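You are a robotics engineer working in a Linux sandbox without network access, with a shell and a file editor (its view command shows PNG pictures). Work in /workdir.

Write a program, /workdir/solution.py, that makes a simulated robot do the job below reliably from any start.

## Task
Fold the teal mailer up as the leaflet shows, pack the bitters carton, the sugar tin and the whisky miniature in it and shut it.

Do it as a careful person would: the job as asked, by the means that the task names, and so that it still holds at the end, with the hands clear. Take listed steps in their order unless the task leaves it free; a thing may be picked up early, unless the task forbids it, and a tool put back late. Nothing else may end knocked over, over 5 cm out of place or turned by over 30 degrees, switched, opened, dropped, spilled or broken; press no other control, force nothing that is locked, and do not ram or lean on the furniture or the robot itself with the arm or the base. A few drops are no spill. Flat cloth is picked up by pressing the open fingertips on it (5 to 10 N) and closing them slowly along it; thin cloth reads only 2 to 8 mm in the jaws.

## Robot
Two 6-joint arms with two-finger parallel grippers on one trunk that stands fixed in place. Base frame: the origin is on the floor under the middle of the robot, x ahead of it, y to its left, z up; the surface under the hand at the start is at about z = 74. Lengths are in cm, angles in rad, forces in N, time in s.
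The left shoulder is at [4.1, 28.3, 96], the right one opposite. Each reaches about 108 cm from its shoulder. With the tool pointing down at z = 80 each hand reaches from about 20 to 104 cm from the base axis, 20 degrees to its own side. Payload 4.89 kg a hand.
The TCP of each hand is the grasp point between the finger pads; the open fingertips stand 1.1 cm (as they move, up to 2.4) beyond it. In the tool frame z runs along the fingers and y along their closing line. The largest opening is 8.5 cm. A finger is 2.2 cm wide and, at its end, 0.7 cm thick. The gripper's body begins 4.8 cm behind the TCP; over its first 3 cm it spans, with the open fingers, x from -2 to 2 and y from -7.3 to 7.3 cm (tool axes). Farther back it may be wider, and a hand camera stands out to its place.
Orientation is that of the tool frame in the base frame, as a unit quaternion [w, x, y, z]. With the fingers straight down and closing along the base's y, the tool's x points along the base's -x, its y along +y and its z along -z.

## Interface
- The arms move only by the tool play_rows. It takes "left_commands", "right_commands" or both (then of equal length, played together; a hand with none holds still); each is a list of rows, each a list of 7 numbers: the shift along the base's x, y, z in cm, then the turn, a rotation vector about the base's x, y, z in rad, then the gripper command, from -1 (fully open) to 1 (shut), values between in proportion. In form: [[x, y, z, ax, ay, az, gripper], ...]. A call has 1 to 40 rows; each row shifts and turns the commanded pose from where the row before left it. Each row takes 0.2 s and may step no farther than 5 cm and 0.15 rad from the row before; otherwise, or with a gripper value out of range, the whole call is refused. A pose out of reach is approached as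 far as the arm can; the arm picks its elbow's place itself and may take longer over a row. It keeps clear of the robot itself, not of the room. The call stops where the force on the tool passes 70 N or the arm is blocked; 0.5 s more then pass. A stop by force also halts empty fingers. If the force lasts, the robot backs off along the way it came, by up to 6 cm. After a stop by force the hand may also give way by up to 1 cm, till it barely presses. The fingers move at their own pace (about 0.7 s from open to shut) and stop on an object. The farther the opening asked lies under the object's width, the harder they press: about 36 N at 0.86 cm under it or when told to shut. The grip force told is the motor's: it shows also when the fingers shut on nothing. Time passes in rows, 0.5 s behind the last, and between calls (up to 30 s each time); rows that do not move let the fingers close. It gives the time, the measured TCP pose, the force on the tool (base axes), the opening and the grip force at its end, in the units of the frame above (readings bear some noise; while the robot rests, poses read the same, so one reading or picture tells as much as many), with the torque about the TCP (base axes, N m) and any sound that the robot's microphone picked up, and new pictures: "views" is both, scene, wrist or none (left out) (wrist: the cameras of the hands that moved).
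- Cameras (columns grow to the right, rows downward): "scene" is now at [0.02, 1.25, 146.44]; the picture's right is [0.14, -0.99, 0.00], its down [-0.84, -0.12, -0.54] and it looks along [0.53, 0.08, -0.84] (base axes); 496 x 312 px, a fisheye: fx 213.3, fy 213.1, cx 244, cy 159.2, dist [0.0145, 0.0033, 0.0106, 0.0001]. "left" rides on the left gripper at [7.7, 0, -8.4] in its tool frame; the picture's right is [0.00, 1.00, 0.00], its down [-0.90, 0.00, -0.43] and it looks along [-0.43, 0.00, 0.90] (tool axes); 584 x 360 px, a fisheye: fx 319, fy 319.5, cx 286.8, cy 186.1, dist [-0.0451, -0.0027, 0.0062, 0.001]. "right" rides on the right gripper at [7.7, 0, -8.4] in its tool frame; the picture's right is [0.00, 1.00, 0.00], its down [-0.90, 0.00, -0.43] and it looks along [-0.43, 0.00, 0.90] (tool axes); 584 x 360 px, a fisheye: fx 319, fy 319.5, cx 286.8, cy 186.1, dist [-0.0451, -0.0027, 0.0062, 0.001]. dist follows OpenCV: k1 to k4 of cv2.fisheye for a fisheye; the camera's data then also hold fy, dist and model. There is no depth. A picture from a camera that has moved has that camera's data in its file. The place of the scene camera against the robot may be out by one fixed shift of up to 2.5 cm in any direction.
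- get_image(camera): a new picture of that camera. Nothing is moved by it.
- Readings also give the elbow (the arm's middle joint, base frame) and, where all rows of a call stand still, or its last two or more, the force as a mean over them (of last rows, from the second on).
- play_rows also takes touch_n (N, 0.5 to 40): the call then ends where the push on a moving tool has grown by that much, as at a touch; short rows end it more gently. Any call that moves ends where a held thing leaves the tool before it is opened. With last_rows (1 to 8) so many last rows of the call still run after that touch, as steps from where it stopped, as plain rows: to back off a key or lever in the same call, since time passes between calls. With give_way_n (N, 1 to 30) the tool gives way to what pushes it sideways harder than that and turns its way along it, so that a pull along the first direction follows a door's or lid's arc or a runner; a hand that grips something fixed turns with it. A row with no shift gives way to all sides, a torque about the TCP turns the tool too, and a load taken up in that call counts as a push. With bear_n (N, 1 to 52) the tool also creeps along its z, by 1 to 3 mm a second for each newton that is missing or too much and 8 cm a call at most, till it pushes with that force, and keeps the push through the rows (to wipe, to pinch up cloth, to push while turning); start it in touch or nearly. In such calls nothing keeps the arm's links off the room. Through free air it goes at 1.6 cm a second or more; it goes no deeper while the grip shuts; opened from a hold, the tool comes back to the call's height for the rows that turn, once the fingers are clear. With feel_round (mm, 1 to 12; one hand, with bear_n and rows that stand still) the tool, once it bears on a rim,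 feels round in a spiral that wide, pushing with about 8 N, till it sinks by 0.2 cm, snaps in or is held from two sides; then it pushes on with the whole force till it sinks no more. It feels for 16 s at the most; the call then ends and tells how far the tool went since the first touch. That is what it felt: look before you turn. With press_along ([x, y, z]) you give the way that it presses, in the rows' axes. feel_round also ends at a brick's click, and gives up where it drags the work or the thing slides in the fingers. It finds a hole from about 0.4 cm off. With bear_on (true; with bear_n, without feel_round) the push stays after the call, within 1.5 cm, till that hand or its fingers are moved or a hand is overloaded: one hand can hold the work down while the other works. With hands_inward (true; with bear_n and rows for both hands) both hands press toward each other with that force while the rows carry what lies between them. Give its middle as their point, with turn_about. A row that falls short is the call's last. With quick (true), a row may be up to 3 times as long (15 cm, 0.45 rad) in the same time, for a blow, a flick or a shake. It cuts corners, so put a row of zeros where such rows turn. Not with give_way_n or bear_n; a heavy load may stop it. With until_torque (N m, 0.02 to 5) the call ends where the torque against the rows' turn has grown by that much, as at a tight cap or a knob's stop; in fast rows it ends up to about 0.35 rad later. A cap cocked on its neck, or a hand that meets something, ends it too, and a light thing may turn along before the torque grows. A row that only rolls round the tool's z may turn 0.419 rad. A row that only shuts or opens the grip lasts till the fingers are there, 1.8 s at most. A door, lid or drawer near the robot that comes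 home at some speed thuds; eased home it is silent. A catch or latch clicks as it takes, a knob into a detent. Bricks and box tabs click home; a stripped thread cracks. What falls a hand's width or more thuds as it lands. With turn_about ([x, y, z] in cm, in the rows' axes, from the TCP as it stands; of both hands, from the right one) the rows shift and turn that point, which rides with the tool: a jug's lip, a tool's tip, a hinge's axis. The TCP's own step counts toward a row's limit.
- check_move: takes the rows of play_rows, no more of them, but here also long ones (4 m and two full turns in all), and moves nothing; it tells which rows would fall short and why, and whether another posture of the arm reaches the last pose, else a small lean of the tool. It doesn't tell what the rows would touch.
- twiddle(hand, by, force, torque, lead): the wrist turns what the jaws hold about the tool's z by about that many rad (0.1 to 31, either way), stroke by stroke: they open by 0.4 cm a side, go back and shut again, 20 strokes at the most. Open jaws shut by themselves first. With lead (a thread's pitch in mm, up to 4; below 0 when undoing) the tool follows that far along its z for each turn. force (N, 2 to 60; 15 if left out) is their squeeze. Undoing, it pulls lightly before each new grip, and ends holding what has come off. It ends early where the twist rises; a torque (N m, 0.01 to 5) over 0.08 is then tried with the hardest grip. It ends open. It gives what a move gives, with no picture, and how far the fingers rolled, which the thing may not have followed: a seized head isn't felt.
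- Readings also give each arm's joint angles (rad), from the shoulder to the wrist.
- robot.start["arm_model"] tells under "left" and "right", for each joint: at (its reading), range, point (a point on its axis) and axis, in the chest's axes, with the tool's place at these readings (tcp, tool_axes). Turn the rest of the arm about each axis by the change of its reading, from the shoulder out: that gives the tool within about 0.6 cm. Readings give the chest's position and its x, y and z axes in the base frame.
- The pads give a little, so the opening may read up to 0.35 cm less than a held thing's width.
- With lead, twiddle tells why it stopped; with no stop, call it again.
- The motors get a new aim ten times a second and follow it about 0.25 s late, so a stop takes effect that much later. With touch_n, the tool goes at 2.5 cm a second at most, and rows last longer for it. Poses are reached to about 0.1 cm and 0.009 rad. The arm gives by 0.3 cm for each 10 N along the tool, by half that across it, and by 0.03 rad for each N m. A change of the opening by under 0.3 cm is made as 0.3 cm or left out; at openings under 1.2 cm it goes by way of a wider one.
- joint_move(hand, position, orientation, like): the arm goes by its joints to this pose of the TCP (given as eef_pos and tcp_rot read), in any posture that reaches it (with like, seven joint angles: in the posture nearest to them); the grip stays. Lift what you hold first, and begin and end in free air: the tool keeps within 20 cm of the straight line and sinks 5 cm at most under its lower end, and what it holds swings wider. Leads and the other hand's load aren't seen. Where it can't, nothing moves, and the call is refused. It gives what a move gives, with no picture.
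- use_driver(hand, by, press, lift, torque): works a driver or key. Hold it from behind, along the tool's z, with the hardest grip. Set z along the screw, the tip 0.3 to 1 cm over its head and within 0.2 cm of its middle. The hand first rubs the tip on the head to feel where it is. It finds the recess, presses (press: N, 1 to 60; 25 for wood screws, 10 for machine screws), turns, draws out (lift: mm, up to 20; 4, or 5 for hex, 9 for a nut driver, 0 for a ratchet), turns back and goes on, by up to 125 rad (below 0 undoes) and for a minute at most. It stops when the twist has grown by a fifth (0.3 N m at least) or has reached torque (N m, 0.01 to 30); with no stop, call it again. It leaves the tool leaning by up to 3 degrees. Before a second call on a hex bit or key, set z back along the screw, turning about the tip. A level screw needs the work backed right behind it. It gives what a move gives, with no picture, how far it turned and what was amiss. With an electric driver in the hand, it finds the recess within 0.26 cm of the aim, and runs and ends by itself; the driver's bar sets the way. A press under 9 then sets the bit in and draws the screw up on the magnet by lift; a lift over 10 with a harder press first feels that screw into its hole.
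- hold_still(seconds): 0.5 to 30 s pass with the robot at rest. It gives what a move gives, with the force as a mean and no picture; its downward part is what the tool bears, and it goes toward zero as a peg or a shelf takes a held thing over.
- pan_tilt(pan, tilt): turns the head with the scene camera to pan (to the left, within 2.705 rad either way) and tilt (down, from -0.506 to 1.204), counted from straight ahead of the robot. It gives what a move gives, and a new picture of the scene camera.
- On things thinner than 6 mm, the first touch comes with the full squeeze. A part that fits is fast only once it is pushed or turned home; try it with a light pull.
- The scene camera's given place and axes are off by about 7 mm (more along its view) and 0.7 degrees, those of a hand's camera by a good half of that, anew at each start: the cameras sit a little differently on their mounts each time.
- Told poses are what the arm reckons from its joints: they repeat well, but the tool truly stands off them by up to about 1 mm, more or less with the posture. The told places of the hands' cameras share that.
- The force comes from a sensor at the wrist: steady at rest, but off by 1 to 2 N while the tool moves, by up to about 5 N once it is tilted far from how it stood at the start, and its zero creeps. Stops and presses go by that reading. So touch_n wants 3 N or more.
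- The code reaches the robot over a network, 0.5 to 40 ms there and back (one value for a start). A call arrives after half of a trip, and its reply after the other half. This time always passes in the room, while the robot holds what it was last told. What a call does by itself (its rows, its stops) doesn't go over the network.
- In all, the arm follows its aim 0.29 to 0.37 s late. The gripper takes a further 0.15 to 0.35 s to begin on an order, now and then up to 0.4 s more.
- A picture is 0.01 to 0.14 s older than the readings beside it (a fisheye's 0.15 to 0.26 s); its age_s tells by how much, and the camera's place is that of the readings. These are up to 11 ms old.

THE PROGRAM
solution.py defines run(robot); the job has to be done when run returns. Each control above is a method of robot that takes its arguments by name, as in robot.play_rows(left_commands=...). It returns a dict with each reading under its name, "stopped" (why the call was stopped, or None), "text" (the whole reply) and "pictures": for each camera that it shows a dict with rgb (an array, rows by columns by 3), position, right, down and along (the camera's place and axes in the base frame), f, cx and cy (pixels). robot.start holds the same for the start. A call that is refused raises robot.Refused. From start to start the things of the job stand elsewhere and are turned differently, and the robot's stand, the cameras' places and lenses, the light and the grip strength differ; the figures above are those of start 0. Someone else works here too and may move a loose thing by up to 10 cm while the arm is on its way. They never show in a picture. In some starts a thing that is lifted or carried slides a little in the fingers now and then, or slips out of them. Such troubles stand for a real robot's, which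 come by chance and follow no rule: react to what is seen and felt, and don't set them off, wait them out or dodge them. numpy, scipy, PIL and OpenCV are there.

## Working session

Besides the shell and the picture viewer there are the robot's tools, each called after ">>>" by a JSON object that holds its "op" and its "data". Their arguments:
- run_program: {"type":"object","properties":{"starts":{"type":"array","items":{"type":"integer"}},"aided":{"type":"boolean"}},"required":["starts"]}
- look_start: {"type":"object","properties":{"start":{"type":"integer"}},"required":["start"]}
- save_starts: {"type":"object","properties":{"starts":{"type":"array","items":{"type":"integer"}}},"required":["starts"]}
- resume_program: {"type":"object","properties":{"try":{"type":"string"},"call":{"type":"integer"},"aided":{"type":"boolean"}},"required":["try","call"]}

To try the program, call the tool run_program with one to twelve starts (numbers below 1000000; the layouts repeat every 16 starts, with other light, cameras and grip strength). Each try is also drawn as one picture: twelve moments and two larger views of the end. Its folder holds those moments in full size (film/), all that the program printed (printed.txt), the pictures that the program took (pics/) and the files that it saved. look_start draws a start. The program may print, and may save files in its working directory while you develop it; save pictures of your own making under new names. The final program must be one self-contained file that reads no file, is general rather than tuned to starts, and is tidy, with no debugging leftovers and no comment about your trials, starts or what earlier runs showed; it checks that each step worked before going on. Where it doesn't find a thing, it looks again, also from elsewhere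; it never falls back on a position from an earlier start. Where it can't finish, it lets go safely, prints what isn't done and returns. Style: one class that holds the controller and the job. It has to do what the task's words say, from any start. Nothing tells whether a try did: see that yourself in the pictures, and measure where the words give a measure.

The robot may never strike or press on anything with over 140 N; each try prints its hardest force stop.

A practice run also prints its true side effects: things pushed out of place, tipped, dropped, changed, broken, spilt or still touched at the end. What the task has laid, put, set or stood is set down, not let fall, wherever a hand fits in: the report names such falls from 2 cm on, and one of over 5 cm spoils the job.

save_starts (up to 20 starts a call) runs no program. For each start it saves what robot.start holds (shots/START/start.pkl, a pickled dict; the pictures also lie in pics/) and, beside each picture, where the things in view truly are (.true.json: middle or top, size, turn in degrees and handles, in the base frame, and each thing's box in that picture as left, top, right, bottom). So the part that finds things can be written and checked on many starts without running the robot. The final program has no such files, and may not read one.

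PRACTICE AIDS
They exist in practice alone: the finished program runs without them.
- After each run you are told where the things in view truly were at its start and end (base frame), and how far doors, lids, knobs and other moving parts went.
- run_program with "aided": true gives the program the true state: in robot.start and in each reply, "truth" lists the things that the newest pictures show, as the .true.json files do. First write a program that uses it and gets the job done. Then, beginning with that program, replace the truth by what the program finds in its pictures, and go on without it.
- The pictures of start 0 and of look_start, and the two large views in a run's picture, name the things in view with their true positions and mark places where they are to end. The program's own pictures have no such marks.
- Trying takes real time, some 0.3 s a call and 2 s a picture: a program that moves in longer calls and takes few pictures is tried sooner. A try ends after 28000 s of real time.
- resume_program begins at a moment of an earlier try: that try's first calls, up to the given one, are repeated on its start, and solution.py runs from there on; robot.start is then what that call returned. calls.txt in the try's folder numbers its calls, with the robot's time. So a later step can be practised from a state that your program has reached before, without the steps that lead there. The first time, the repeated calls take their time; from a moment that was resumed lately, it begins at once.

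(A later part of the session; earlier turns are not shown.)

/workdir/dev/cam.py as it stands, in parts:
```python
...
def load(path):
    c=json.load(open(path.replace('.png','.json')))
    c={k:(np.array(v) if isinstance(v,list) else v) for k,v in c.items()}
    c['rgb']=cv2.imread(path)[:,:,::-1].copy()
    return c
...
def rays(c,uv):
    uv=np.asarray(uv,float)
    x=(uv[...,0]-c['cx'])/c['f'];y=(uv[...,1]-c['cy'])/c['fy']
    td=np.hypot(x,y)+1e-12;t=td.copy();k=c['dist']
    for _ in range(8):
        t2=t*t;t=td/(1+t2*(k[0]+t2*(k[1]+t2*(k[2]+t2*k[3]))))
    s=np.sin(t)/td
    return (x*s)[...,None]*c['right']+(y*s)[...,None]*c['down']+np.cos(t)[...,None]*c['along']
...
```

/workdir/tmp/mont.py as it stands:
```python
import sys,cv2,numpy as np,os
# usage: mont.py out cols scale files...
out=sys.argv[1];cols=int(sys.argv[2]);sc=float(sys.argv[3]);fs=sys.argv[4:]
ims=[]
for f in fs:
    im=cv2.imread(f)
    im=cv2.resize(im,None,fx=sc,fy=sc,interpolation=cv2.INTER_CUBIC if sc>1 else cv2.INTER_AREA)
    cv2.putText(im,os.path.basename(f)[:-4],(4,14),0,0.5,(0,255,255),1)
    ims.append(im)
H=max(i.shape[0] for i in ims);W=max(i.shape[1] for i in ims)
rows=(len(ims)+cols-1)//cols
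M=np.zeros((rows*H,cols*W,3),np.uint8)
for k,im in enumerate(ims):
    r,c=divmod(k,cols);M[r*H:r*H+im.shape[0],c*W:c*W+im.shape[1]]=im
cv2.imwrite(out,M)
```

View /workdir/tmp/all.png

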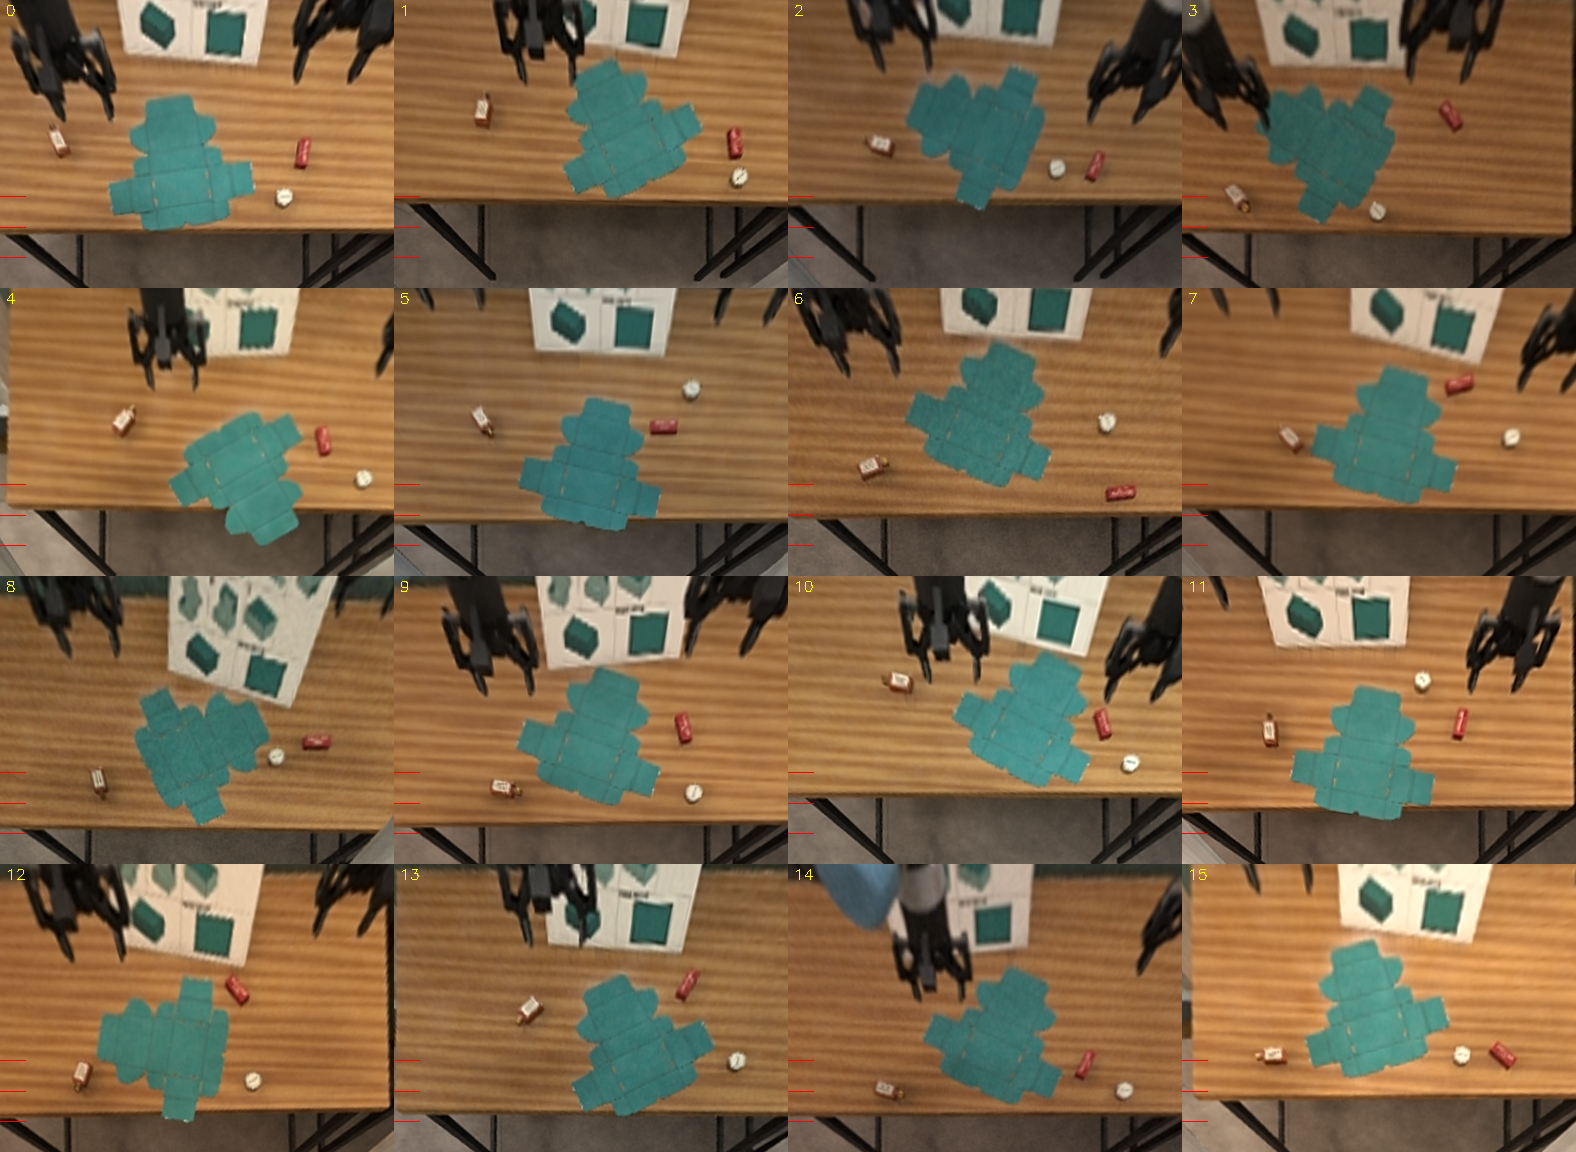

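```bash
cd /workdir; ls shots/0 shots/0/pics; cat shots/0/pics/*scene*.true.json | python3 -c "
import json,sys
d=json.load(sys.stdin)
for t in (d if isinstance(d,list) else d.get('things',d)):
    print(t)
" | cut -c1-330 | head -30; cat dev/arm.py
```

```text
shots/0:
pics
start.pkl

shots/0/pics:
000_left.json
000_left.png
000_left.true.json
000_right.json
000_right.png
000_right.true.json
000_scene.json
000_scene.png
000_scene.true.json
{'name': 'teal mailer', 'centre': [60.6, 5.2, 74.1], 'size': [18.6, 11.3, 0.3], 'yaw': -81.0, 'tilt': 0, 'foot_top_z': [74.0, 74.3], 'box': [234, 119, 278, 138]}
{'name': 'bitters carton', 'centre': [70.7, -33.0, 74.9], 'size': [8.5, 3.4, 1.8], 'yaw': -9.0, 'tilt': 0, 'foot_top_z': [74.0, 75.8], 'box': [333, 113, 343, 130]}
{'name': 'teal mailer inside', 'top': [61.0, 5.3, 74.3], 'size': [14.2, 8.6], 'yaw': -81.0}
{'name': 'sugar tin', 'centre': [56.6, -27.0, 74.9], 'size': [5.2, 5.2, 1.8], 'yaw': -95.0, 'tilt': 0, 'foot_top_z': [74.0, 75.8], 'box': [323, 138, 335, 150]}
{'name': 'whisky miniature', 'centre': [75.1, 43.9, 75.0], 'size': [9.6, 4.4, 2.1], 'yaw': 24.0, 'tilt': 0, 'foot_top_z': [74.0, 76.1], 'box': [177, 91, 188, 106]}
{'name': 'teal mailer left inner wall', 'centre': [57.7, 24.7, 74.1], 'handles': [[57.3, 27.1, 74.1]], 'moves': 'turns', 'axis': [0.99, 0.15, 0.0], 'pivot': [58.2, 21.5, 74.1], 'now': 0.0, 'shut_open': [90.0, 0.0], 'box': [202, 119, 218, 138]}
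{'name': 'teal mailer left wall top', 'centre': [58.2, 21.2, 74.1], 'moves': 'turns', 'axis': [0.99, 0.15, 0.0], 'pivot': [58.3, 20.9, 74.1], 'now': 0.0, 'shut_open': [90.0, 0.0]}
{'name': 'teal mailer left front ear', 'centre': [50.2, 15.3, 74.1], 'handles': [[50.3, 17.3, 74.1]], 'moves': 'turns', 'axis': [0.99, 0.15, 0.0], 'pivot': [50.4, 12.8, 74.1], 'now': -0.0, 'shut_open': [90.0, 0.0], 'box': [222, 139, 235, 151]}
{'name': 'teal mailer left outer wall', 'centre': [58.8, 17.7, 74.1], 'moves': 'turns', 'axis': [0.99, 0.15, 0.0], 'pivot': [59.2, 14.4, 74.1], 'now': -0.0, 'shut_open': [90.0, 0.0], 'box': [218, 119, 234, 139]}
{'name': 'teal mailer left back ear', 'centre': [67.6, 17.9, 74.1], 'handles': [[66.9, 19.8, 74.1]], 'moves': 'turns', 'axis': [0.99, 0.15, 0.0], 'pivot': [68.2, 15.4, 74.1], 'now': 0.0, 'shut_open': [90.0, 0.0], 'box': [223, 109, 235, 119]}
{'name': 'teal mailer front wall', 'centre': [51.9, 3.9, 74.1], 'moves': 'turns', 'axis': [-0.15, 0.99, 0.0], 'pivot': [55.0, 4.4, 74.1], 'now': 0.0, 'shut_open': [90.0, 0.0], 'box': [234, 138, 280, 152]}
{'name': 'teal mailer right inner wall', 'centre': [63.6, -14.3, 74.1], 'handles': [[63.9, -16.7, 74.1]], 'moves': 'turns', 'axis': [-0.99, -0.15, 0.0], 'pivot': [63.1, -11.1, 74.1], 'now': 0.0, 'shut_open': [90.0, 0.0], 'box': [291, 119, 309, 138]}
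{'name': 'teal mailer right front ear', 'centre': [53.7, -7.5, 74.1], 'handles': [[54.4, -9.3, 74.1]], 'moves': 'turns', 'axis': [-0.99, -0.15, 0.0], 'pivot': [53.1, -5.0, 74.1], 'now': -0.0, 'shut_open': [90.0, 0.0], 'box': [277, 138, 292, 151]}
{'name': 'teal mailer right wall top', 'centre': [63.0, -10.8, 74.1], 'moves': 'turns', 'axis': [-0.99, -0.15, 0.0], 'pivot': [63.0, -10.4, 74.1], 'now': 0.0, 'shut_open': [90.0, 0.0]}
{'name': 'teal mailer back wall', 'centre': [69.4, 6.5, 74.1], 'moves': 'turns', 'axis': [0.15, -0.99, 0.0], 'pivot': [66.2, 6.1, 74.1], 'now': -0.0, 'shut_open': [90.0, 0.0], 'box': [235, 108, 276, 119]}
{'name': 'teal mailer right outer wall', 'centre': [62.5, -7.2, 74.1], 'moves': 'turns', 'axis': [-0.99, -0.15, 0.0], 'pivot': [62.0, -4.0, 74.1], 'now': -0.0, 'shut_open': [90.0, 0.0], 'box': [276, 118, 294, 139]}
import numpy as np, pickle
from scipy.spatial.transform import Rotation as Rot
AM=pickle.load(open('/workdir/shots/0/start.pkl','rb'))['arm_model']
class Arm:
    def __init__(s,h):
        m=AM[h];k=[0,1,3,4,5,6]
        s.q0=np.array(m['at'])[k];s.rng=np.array(m['range'])[k];s.pt=np.array(m['point'])[k]+[0,0,96];s.ax=np.array(m['axis'])[k]
        s.ax/=np.linalg.norm(s.ax,axis=1)[:,None]
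        s.tcp=np.array(m['tcp'])+[0,0,96];s.R=Rot.from_matrix(np.array(m['tool_axes']).T).as_matrix()
    def fk(s,q):
        R=np.eye(3);t=np.zeros(3);P=[];A=[]
        Qs=Rot.from_rotvec(s.ax*(q-s.q0)[:,None]).as_matrix()
        for i in range(6):
            P.append(R@s.pt[i]+t);A.append(R@s.ax[i])
            t=t+R@(s.pt[i]-Qs[i]@s.pt[i]);R=R@Qs[i]
        return R@s.tcp+t,R@s.R,np.array(P),np.array(A)
    def ik(s,p,R,q=None):
        q=(s.q0 if q is None else q).copy()
        for it in range(60):
            t,Q,P,A=s.fk(q)
            e=np.r_[p-t,20*Rot.from_matrix(R@Q.T).as_rotvec()]
            if np.linalg.norm(e)<.01:break
            J=np.r_[np.cross(A,t-P).T,20*A.T]
            dq=J.T@np.linalg.solve(J@J.T+.5*np.eye(6),e)
            q+=dq*min(1,.4/np.abs(dq).max())
            q[2]=max(q[2],.035)
        return q,np.linalg.norm(e)
if __name__=='__main__':
    from lib import *
    a=Arm('left')
    for x0 in (50,66):
      for name,yaw,tip,R in [('lift',45,(0,30,0),lean(90,0,-90)),('45',45,(0,21,16),lean(90,45,-90)),('100',45,(0,0,21),lean(90,45,-90)),('135',45,(0,2,4),lean(90,25,-90)),
        ('side',0,(-24,0,0),lean(180,0,180)),('side45',0,(-18,0,9),lean(180,45,180)),('home',0,(-7,0,2),lean(0,15,180))]:
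        M=Rot.from_euler('z',np.radians(yaw-90));p=M.apply(np.array(tip)-R.apply([0,0,2.4]))+[x0,0,74]
        q,e=a.ik(p,(M*R).as_matrix());print(x0,name,p,q,round(e,2))
```

```bash
cd /workdir; sed -n 1,45p dev/lib.py; ls runs/035_start0/pics | grep png | tr '\n' ' '; ls runs/002_start0/pics | grep png | tr '\n' ' '; python3 - <<'E'
import pickle
s=pickle.load(open('shots/0/start.pkl','rb'))
print(s.keys()); print({k:(v.shape if hasattr(v,'shape') and v.size>9 else v) for k,v in s['pictures']['left'].items()})
E
```

```text
import numpy as np, json
from scipy.spatial.transform import Rotation as Rot
np.set_printoptions(precision=2,suppress=True,linewidth=200)
def R_of(q): return Rot.from_quat([q[1],q[2],q[3],q[0]])
def unit(v): v=np.array(v,float); return v/np.linalg.norm(v)
def ori(z,x):
    z=unit(z);x=np.array(x,float);x=unit(x-z*(x@z));return Rot.from_matrix(np.c_[x,np.cross(z,x),z])
def lean(az,deg,cam):
    """tool whose body leans by deg towards azimuth az; camera towards azimuth cam (before the lean)"""
    a=np.radians(az);c=np.radians(cam)
    return Rot.from_rotvec(np.radians(deg)*np.array([-np.sin(a),np.cos(a),0]))*ori([0,0,-1],[np.cos(c),np.sin(c),0])
SH={'front wall':'F','back wall':'B','lid':'Lid','tuck flap':'T','left outer wall':'LO','left wall top':'LT','left inner wall':'LI','right outer wall':'RO','right wall top':'RT','right inner wall':'RI','left front ear':'LFe','right front ear':'RFe','left back ear':'LBe','right back ear':'RBe','left lid wing':'LW','right lid wing':'RW'}
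class C:
    def __init__(s,robot):
        s.r=robot;s.st=robot.start;s.n=0
        s.g={h:(-1 if s.st[h+'_grip_width']>8 else 1-2*s.st[h+'_grip_width']/8.5) for h in('left','right')}
        s.cmd={};s.sync('left');s.sync('right')
        s.o=np.array([0,0,74.]);s.M=Rot.identity();s.T={}
        s.see(s.st)
    def see(s,st,setframe=True,tag=''):
        T={t['name']:t for t in st.get('truth') or []};s.T.update(T)
        if 'teal mailer' in T:
            m=T['teal mailer']
            ys=[np.radians(m['yaw'])]
            P=lambda n:np.array(T['teal mailer '+n]['pivot'])
            if setframe:
                s.o=np.array([*m['centre'][:2],74.]);s.M=Rot.from_euler('z',ys[0])
            print(tag,'box',m['centre'],m['yaw'],'t',m['tilt'],end=' ')
        print(' '.join(f"{v}={T['teal mailer '+k]['now']:.0f}" for k,v in SH.items() if 'teal mailer '+k in T and abs(T['teal mailer '+k]['now'])>.5))
    def look(s,cam='scene',tag='',setframe=True):
        s.n+=1;s.see(s.r.get_image(camera=cam),setframe,f'[{s.n}] '+tag)
    def sync(s,h): s.cmd[h]=(np.array(s.st[h+'_eef_pos']),R_of(s.st[h+'_tcp_rot']))
    def aim(s,h): return s.M.inv().apply(s.cmd[h][0]-s.o),s.M.inv()*s.cmd[h][1]
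    def pose(s,h):
        "TCP pose in box frame"
        return s.M.inv().apply(np.array(s.st[h+'_eef_pos'])-s.o),s.M.inv()*R_of(s.st[h+'_tcp_rot'])
    def force(s,h): return s.M.inv().apply(s.st.get(h+'_mean force',s.st[h+'_contact_force']))
    def tip(s,h,off=(0,0,2.4)):
        p,R=s.pose(h);return p+R.apply(off)
    def rows(s,paths,step,rstep):
        "paths: hand -> list of (tcp,R,g)"
        out={h:[] for h in paths};cur={h:s.aim(h) for h in paths}
        for k in range(max(len(p) for p in paths.values())):
            seg={}
            for h,P in paths.items():
219_scene.png 222_scene.png 226_scene.png 230_scene.png 236_scene.png 240_scene.png 244_scene.png 255_scene.png 257_scene.png 261_scene.png 264_scene.png 265_right.png 267_scene.png 268_right.png 270_scene.png 271_right.png 273_scene.png 274_right.png 277_scene.png 278_right.png 280_scene.png 281_right.png 283_scene.png 284_right.png 286_scene.png 287_right.png 290_scene.png 291_right.png 293_scene.png 000_left.png 000_right.png 000_scene.png 002_left.png 003_left.png 005_left.png 006_left.png 007_left.png 009_left.png 010_left.png 011_left.png 013_left.png 014_left.png dict_keys(['stopped', 'text', 'time_s', 'left_eef_pos', 'left_tcp_rot', 'left_contact_force', 'left_torque', 'left_grip_width', 'left_finger_force', 'left_joint angles', 'left_elbow', 'right_eef_pos', 'right_tcp_rot', 'right_contact_force', 'right_torque', 'right_grip_width', 'right_finger_force', 'right_joint angles', 'right_elbow', 'chest position', 'chest axes', 'head pan, tilt', 'pictures', 'arm_model'])
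{'position': array([ 43.7 ,  22.12, 110.56]), 'right': array([3.e-04, 1.e+00, 3.e-04]), 'down': array([ 9.024e-01, -3.000e-04,  4.310e-01]), 'along': array([ 4.310e-01,  2.000e-04, -9.024e-01]), 'f': 319.0, 'cx': 286.8, 'cy': 186.1, 'fy': 319.5, 'dist': array([-0.0451, -0.0027,  0.0062,  0.001 ]), 'model': 'fisheye', 'age_s': 0.189, 'rgb': (360, 584, 3)}
```

```bash
cd /workdir; sed -n 72,104p dev/lib.py; python3 tmp/mont.py tmp/m.png 3 1 runs/002_start0/pics/{000_left,000_right,002_left,009_left,010_left,013_left}.png runs/035_start0/pics/{219_scene,293_scene,265_right}.png
```

```text
        if not quiet or extra:
            msg=f'[{s.n}] {tag}'
            for h in paths:
                e=s.pose(h)[0]-paths[h][-1][0];a=np.degrees((s.pose(h)[1]*paths[h][-1][1].inv()).magnitude())
                msg+=f" {h[0]}: tip{s.tip(h)} "+(f"err{e} {a:.1f}d " if np.linalg.norm(e)>.2 or a>1 else "")+f"F{s.force(h)}"+(f" w{s.st[h+'_grip_width']}" if 0<s.st[h+'_grip_width']<8.4 else "")
            print(msg,' | '.join(extra).replace('the force on the tool changed by as much as was asked','TOUCH').replace("; the commanded pose now lies on the row's line, as far along as the tool got",'')[:300])
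        if kw.get('views','none')!='none': s.see(s.st,False,'   ')
        return s.st
    def W(s,tip,R,g=None,off=(0,0,2.4)): return (np.array(tip,float)-R.apply(off),R,g)
    def go(s,h,tip,R=None,g=None,off=(0,0,2.4),**kw):
        if R is None:R=s.aim(h)[1]
        return s.play({h:[s.W(tip,R,g,off)]},**kw)
    def by(s,h,d,g=None,**kw):
        p,R=s.aim(h);return s.play({h:[(p+d,R,g)]},**kw)
    def hold(s,h,n=15,on=True):
        s.by(h,[0,0,-3],touch_n=4,step=.4,tag='touch')
        s.by(h,[0,0,0],bear_n=n,bear_on=on,wait=4,press_along=[0,0,-1],tag='bear')

TH=0.28
PAN={ # parent, pivot xy, outward xy, length
 'F':(None,(0,-5.66),(0,-1),6.42),'B':(None,(0,5.66),(0,1),6.47),
 'Lid':('B',(0,12.13),(0,1),10.97),'T':('Lid',(0,23.1),(0,1),5.85)}
for S,sg in(('L',-1),('R',1)):
    PAN.update({S+'O':(None,(9.33*sg,0),(sg,0),6.5),S+'T':(S+'O',(15.83*sg,0),(sg,0),.68),S+'I':(S+'T',(16.51*sg,0),(sg,0),6.2),
     S+'Fe':('F',(8.98*sg,-8.97),(sg,0),5.06),S+'Be':('B',(8.98*sg,8.97),(sg,0),5.06),S+'W':('Lid',(8.2*sg,17.5),(sg,0),4.85)})
def fk(n,A):
    "returns R,t mapping flat-blank coordinates to folded ones"
    if n is None: return Rot.identity(),np.zeros(3)
    par,pv,out,L=PAN[n];R,t=fk(par,A);pv=np.array([*pv,TH/2])
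    Q=Rot.from_rotvec(np.radians(A.get(n,0))*np.cross([*out,0],[0,0,1]))
    return R*Q,R.apply(pv-Q.apply(pv))+t
def pt(n,A,p):
    R,t=fk(n,A);return R.apply(p)+t
```

View /workdir/tmp/m.png

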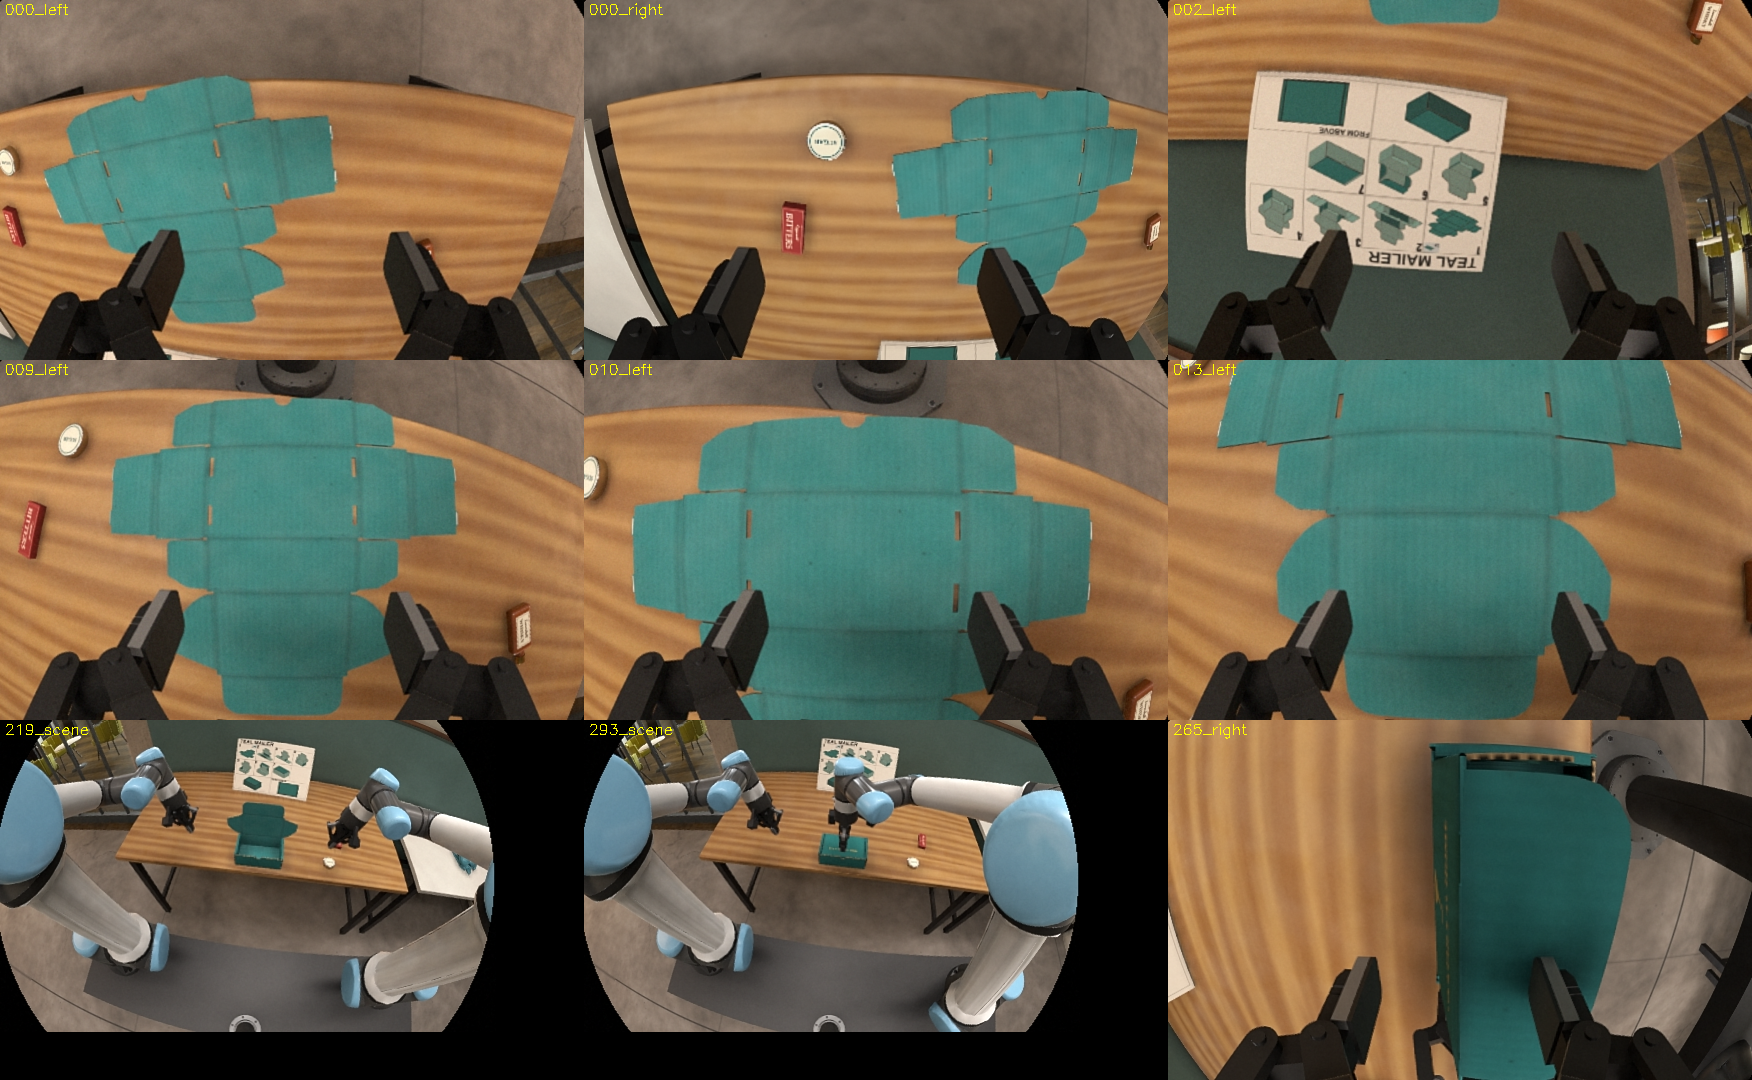

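```bash
cd /workdir; python3 - <<'E'
import json,glob
S=set()
for k in range(16):
    for f in glob.glob(f'shots/{k}/pics/*.true.json'):
        d=json.load(open(f)); d=d if isinstance(d,list) else d['things']
        for t in d:
            if 'size' in t: S.add((t['name'],tuple(t['size']),tuple(t.get('foot_top_z',[])),t.get('tilt')))
for s in sorted(S,key=str):print(s)
E
cat > dev/see.py <<'E'
import cv2
import numpy as np
from scipy.spatial.transform import Rotation as Rot

LEFT, RIGHT = -1, 1
CARD = 0.28


def mirrored(half):
    return half + [(-x, y) for x, y in reversed(half)]


# The blank, in the mailer's frame: name -> parent, a point of the hinge, the way out from it, outline.
PANELS = {
    "base": (None, (0, 0), (0, 0), mirrored([(9.33, -5.66), (9.33, 5.66)])),
    "front": ("base", (0, -5.66), (0, -1), mirrored([(0.4, -11.1), (0.9, -11.5), (1.1, -12.0), (8.98, -12.0), (8.98, -5.66)])),
    "back": ("base", (0, 5.66), (0, 1), mirrored([(8.98, 5.66), (8.98, 12.13)])),
    "lid": ("back", (0, 12.13), (0, 1), mirrored([(8.2, 12.13), (8.2, 23.1)])),
    "flap": ("lid", (0, 23.1), (0, 1), mirrored([(7.6, 23.1), (7.6, 27), (7.0, 28.4), (5.6, 28.95)])),
}
PAIRS = {
    "front ear": ("front", 8.98, [(8.98, -5.96), (8.98, -11.8), (11.73, -11.56), (14.04, -10.3), (14.04, -5.96)]),
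    "back ear": ("back", 8.98, [(8.98, 5.96), (14.04, 5.96), (14.04, 10.3), (11.73, 11.56), (8.98, 11.8)]),
    "wing": ("lid", 8.2, [(8.2, 12.4), (11, 13.8), (13.05, 17), (13.05, 20.3), (8.2, 22.8)]),
    "outer": ("base", 9.33, [(9.33, -5.66), (15.83, -5.66), (15.83, 5.66), (9.33, 5.66)]),
    "top": ("outer", 15.83, [(15.83, -5.66), (16.5, -5.66), (16.5, 5.66), (15.83, 5.66)]),
    "inner": ("top", 16.5, [(16.5, -5.3), (22.65, -5.0), (22.65, 5.0), (16.5, 5.3)]),
}
for _side in (LEFT, RIGHT):
    for _name, (_parent, _x, _outline) in PAIRS.items():
        PANELS[_name, _side] = (_parent if _parent in PANELS else (_parent, _side), (_side * _x, 0), (_side, 0),
                                [(_side * x, y) for x, y in _outline][::_side])


def spin(degrees):
    return Rot.from_euler("z", degrees, degrees=True)


def project(camera, points):
    """Pixels of points in a fisheye picture."""
    x, y, z = ((points - camera["position"]) @ camera["axes"]).T
    r = np.hypot(x, y) + 1e-9
    t = np.arctan2(r, z)
    bent = t * np.polyval([*camera["dist"][::-1], 1], t * t) / r
    return np.stack([camera["cx"] + camera["f"] * bent * x, camera["cy"] + camera["fy"] * bent * y], -1)


def sample(image, pixels):
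    pixels = pixels.astype(np.float32)
    return cv2.remap(image, pixels[..., 0], pixels[..., 1], cv2.INTER_LINEAR)


def mounted(picture, error):
    """A picture's camera, put right by the shift and turn of its mount."""
    axes = np.column_stack([picture["right"], picture["down"], picture["along"]])
    return {**picture, "position": picture["position"] + axes @ error[:3],
            "axes": axes @ Rot.from_rotvec(error[3:], degrees=True).as_matrix()}


def placings(place, folds):
    """Turn and shift that take each panel from the flat blank to the base frame."""
    found = {}
    for name, (parent, hinge, out, _) in PANELS.items():
        if parent is None:
            found[name] = spin(place[3]).as_matrix(), np.asarray(place[:3])
            continue
        turn, shift = found[parent]
        hinge = np.array([*hinge, CARD / 2])
        fold = cv2.Rodrigues(np.radians(folds.get(name, 0)) * np.array([out[1], -out[0], 0.0]))[0]
        found[name] = turn @ fold, shift + turn @ (hinge - fold @ hinge)
    return found


def rim(outline, gap=0.5):
    """Points along a counter-clockwise outline, and its direction at them."""
    points, ways = [], []
    for a, b in zip(np.array(outline, float), np.roll(outline, -1, 0)):
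        count = int(np.ceil(np.linalg.norm(b - a) / gap))
        points += list(a + np.outer((np.arange(count) + 0.5) / count, b - a))
        ways += [(b - a) / np.linalg.norm(b - a)] * count
    return np.c_[points, np.zeros(len(points))], np.c_[ways, np.zeros(len(ways))]


RIMS = {name: rim(panel[3]) for name, panel in PANELS.items()}
OWNER = np.concatenate([[k] * len(points) for k, (points, _) in enumerate(RIMS.values())])
SPOTS, WAYS = (np.concatenate(part) for part in zip(*RIMS.values()))


def placed(placing, owner, points):
    turns, shifts = (np.array(part)[owner] for part in zip(*placing.values()))
    return np.einsum("nij,nj->ni", turns, points) + shifts


def silhouette(camera, placing):
    mask = np.zeros(camera["rgb"].shape[:2], np.uint8)
    for z in (0, CARD):
        pixels = project(camera, placed(placing, OWNER, SPOTS + [0, 0, z]))
        for k in range(len(PANELS)):
            cv2.fillPoly(mask, [np.round(pixels[OWNER == k] * 16).astype(np.int32)], 1, shift=4)
    return mask


def teal(rgb):
    rgb = rgb.astype(np.float32)
    return (rgb[..., 1] - rgb[..., 0]) / (rgb.sum(-1) + 30)


def edges(camera, placing, reach):
    """Where the picture shows the outline that is expected: panel, point of it, pixel seen and outward normal."""
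    low, high, ahead = (project(camera, placed(placing, OWNER, SPOTS + d)) for d in (0, [0, 0, CARD], 0.1 * WAYS))
    normal = (ahead - low) @ [[0, -1], [1, 0]]
    normal /= np.linalg.norm(normal, axis=1, keepdims=True) + 1e-9
    mask = silhouette(camera, placing)
    middle = (low + high) / 2
    thick = np.abs(np.sum((high - low) * normal, 1, keepdims=True)) / 2 + 2.5
    one, other = (sample(mask, (middle + sign * thick * normal)[None])[0] for sign in (1, -1))
    normal[one > other] *= -1
    upper = np.sum((high - low) * normal, 1) > 0
    expected = np.where(upper[:, None], high, low)
    steps = np.arange(-reach - 3, reach + 3.1, 0.5)
    lines = expected[:, None] + steps[:, None] * normal[:, None]
    rgb = sample(camera["rgb"].astype(np.float32), lines)
    green = rgb[..., 1] - rgb[..., 0]
    drop = teal(rgb[:, :-6]) - teal(rgb[:, 6:])
    rows = np.arange(len(lines))
    best = 6 + np.argmax(drop[:, 3:-3] - 0.004 * np.abs(steps[6:-6]), 1)
    window = green[rows[:, None], best[:, None] + np.arange(-6, 7)]
    inside, outside = window[:, :2].mean(1), window[:, -2:].mean(1)
    share = np.clip((window - outside[:, None]) / (inside - outside + 1e-6)[:, None], 0, 1).mean(1)
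    seen = expected + (steps[best] + 6.5 * (share - 0.5))[:, None] * normal
    size = np.array(mask.shape[::-1])
    due = (one != other) & np.all((lines[:, [0, -1]] > 1) & (lines[:, [0, -1]] < size - 2), (1, 2))
    good = due & (teal(rgb[rows, best - 5]) > 0.08) & (teal(rgb[rows, best + 5]) < 0.01) & (rgb[rows, best + 5].sum(1) > 170)
    return OWNER[good], (SPOTS + np.outer(upper, [0, 0, CARD]))[good], seen[good], normal[good]
E
cat > tmp/t1.py <<'E'
import sys;sys.path.insert(0,'dev')
from see import *
from cam import load
from scipy.optimize import least_squares
import json
P=[load(f'runs/002_start0/pics/{n}_left.png') for n in ('000','009','010','011','013','014')]
place=np.array([60.6,5.2,74,-81.]);err=np.zeros(6)
for reach in (10,5,3,3):
    pl=placings(place,{})
    E=[edges(mounted(p,err),pl,reach) for p in P]
    def res(v):
        pl=placings([v[0],v[1],74,v[2]],{})
        return np.concatenate([np.sum((project(mounted(p,v[3:]),placed(pl,o,q))-s)*n,1) for p,(o,q,s,n) in zip(P,E)]+[v[3:]/.4])
    r=least_squares(res,np.r_[place[[0,1,3]],err],loss='soft_l1',f_scale=.7)
    place[[0,1,3]]=r.x[:3];err=r.x[3:];print(r.x.round(2),[len(e[0]) for e in E],np.median(np.abs(r.fun)).round(2))
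res_=.04
xs=np.arange(-24,24,res_);ys=np.arange(30,-13,-res_);X,Y=np.meshgrid(xs,ys)
G=spin(place[3]).apply(np.c_[X.ravel(),Y.ravel(),np.full(X.size,.28)])+place[:3]
ims=[]
for p in P[1:]:
    uv=project(mounted(p,err),G).reshape(*X.shape,2);im=sample(p['rgb'],uv).astype(float);im[im.sum(-1)<190]=np.nan;ims.append(im)
im=np.nan_to_num(np.nanmedian(ims,0)).astype(np.uint8)[:,:,::-1].copy()
for n,(_,_,_,o) in PANELS.items():
    cv2.polylines(im,[np.round(((np.array(o)-[-24,30])*[1,-1]/res_)*16).astype(np.int32)],True,(0,0,255),1,cv2.LINE_AA,4)
cv2.imwrite('tmp/m.png',im)
pl=placings(place,{})
pts=[]
from cam import rays
for p,(o,q,s,n) in zip(P,E):
    c=mounted(p,err);c.update(right=c['axes'][:,0],down=c['axes'][:,1],along=c['axes'][:,2])
    d=rays(c,s);w=c['position']+d*((74+q[:,2]-c['position'][2])/d[:,2])[:,None]
    pts.append(np.c_[o,spin(-place[3]).apply(w-place[:3])[:,:2],q[:,:2]])
np.save('tmp/pts.npy',np.concatenate(pts))
E
python3 tmp/t1.py 2>&1 | grep -v Warn
```

```text
('bitters carton', (8.5, 3.4, 1.8), (74.0, 75.8), 0)
('leaflet', (42.0, 19.3, 26.5), (74.0, 100.5), 0)
('sugar tin', (5.2, 5.2, 1.8), (74.0, 75.8), 0)
('teal mailer inside', (14.2, 8.6), (), None)
('teal mailer', (18.6, 11.3, 0.3), (74.0, 74.3), 0)
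('whisky miniature', (9.6, 4.4, 2.1), (74.0, 76.1), 0)
  im=np.nan_to_num(np.nanmedian(ims,0)).astype(np.uint8)[:,:,::-1].copy()
[ 60.63   5.32 -81.38   0.23   0.35  -0.41  -0.16  -0.15  -0.38] [319, 306, 212, 152, 190, 196] 0.54
[ 60.62   5.32 -81.42   0.22   0.35  -0.42  -0.16  -0.15  -0.36] [326, 317, 230, 159, 193, 195] 0.49
[ 60.59   5.3  -81.42   0.21   0.31  -0.43  -0.16  -0.16  -0.36] [326, 317, 229, 164, 186, 195] 0.5
[ 60.59   5.31 -81.42   0.21   0.31  -0.43  -0.16  -0.16  -0.36] [326, 316, 227, 163, 186, 195] 0.5
```

View /workdir/tmp/m.png

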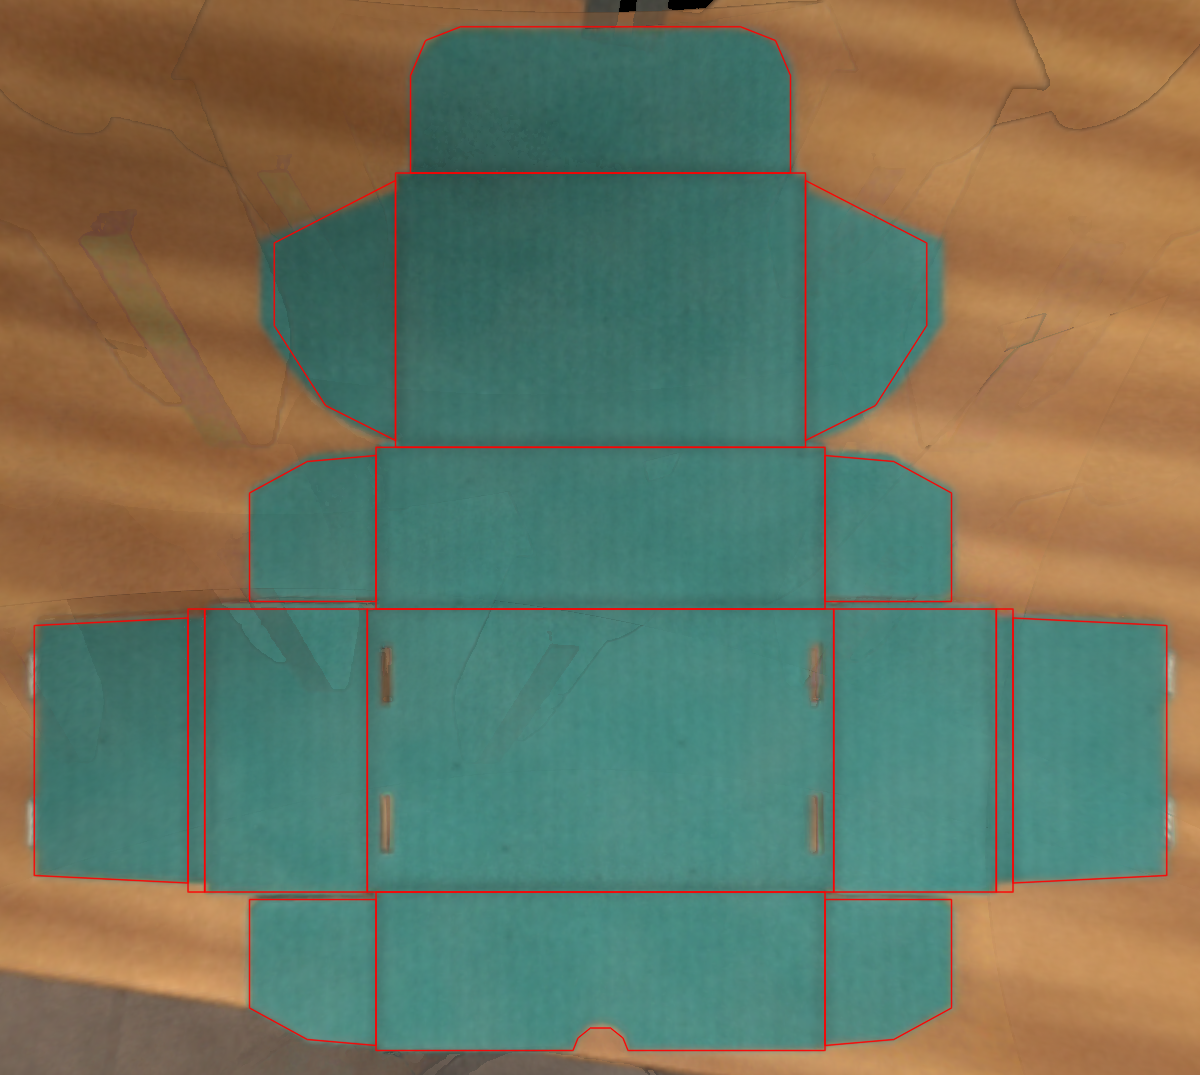

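```bash
cd /workdir; sed -i 's/\[(8.2, 12.4), (11, 13.8), (13.05, 17), (13.05, 20.3), (8.2, 22.8)\]/[(8.2, 12.4), (10.4, 13.1), (12.2, 14.8), (13.7, 17), (13.7, 20.4), (8.2, 22.4)]/' dev/see.py; python3 tmp/t1.py 2>&1 | tail -1; cat > tmp/t2.py <<'E'
import sys;sys.path.insert(0,'dev')
from see import *
p=np.load('tmp/pts.npy');S=50
im=np.full((int(22*S),int(34*S),3),255,np.uint8)
def T(x,y):
    x=np.abs(x)
    return np.c_[np.where(y>8.5,(x-4+20)*S,(x-4)*S),np.where(y>8.5,(30-y)*S,(9-y)*S)]
for k in range(0,34): cv2.line(im,(k*S,0),(k*S,2000),(220,220,220)); cv2.putText(im,str(k+4 if k<20 else k-16),(k*S+2,12),0,.4,(0,0,0))
for k in range(0,22): cv2.line(im,(0,k*S),(2000,k*S),(220,220,220)); cv2.putText(im,str(9-k),(2,k*S-2),0,.4,(0,0,0)); cv2.putText(im,str(30-k),(20*S+2,k*S-2),0,.4,(0,0,0))
for q in T(SPOTS[:,0],SPOTS[:,1]): cv2.circle(im,tuple(int(v) for v in q),2,(0,0,255),-1)
for q,x in zip(T(p[:,1],p[:,2]),p[:,1]): cv2.circle(im,tuple(int(v) for v in q),1,(255,0,0) if x>0 else (0,140,0),-1)
cv2.imwrite('tmp/m.png',im)
E
python3 tmp/t2.py
```

```text
 -2.100e-01 -1.100e-01 -4.400e-01] [329, 318, 227, 174, 201, 202] 0.43
```

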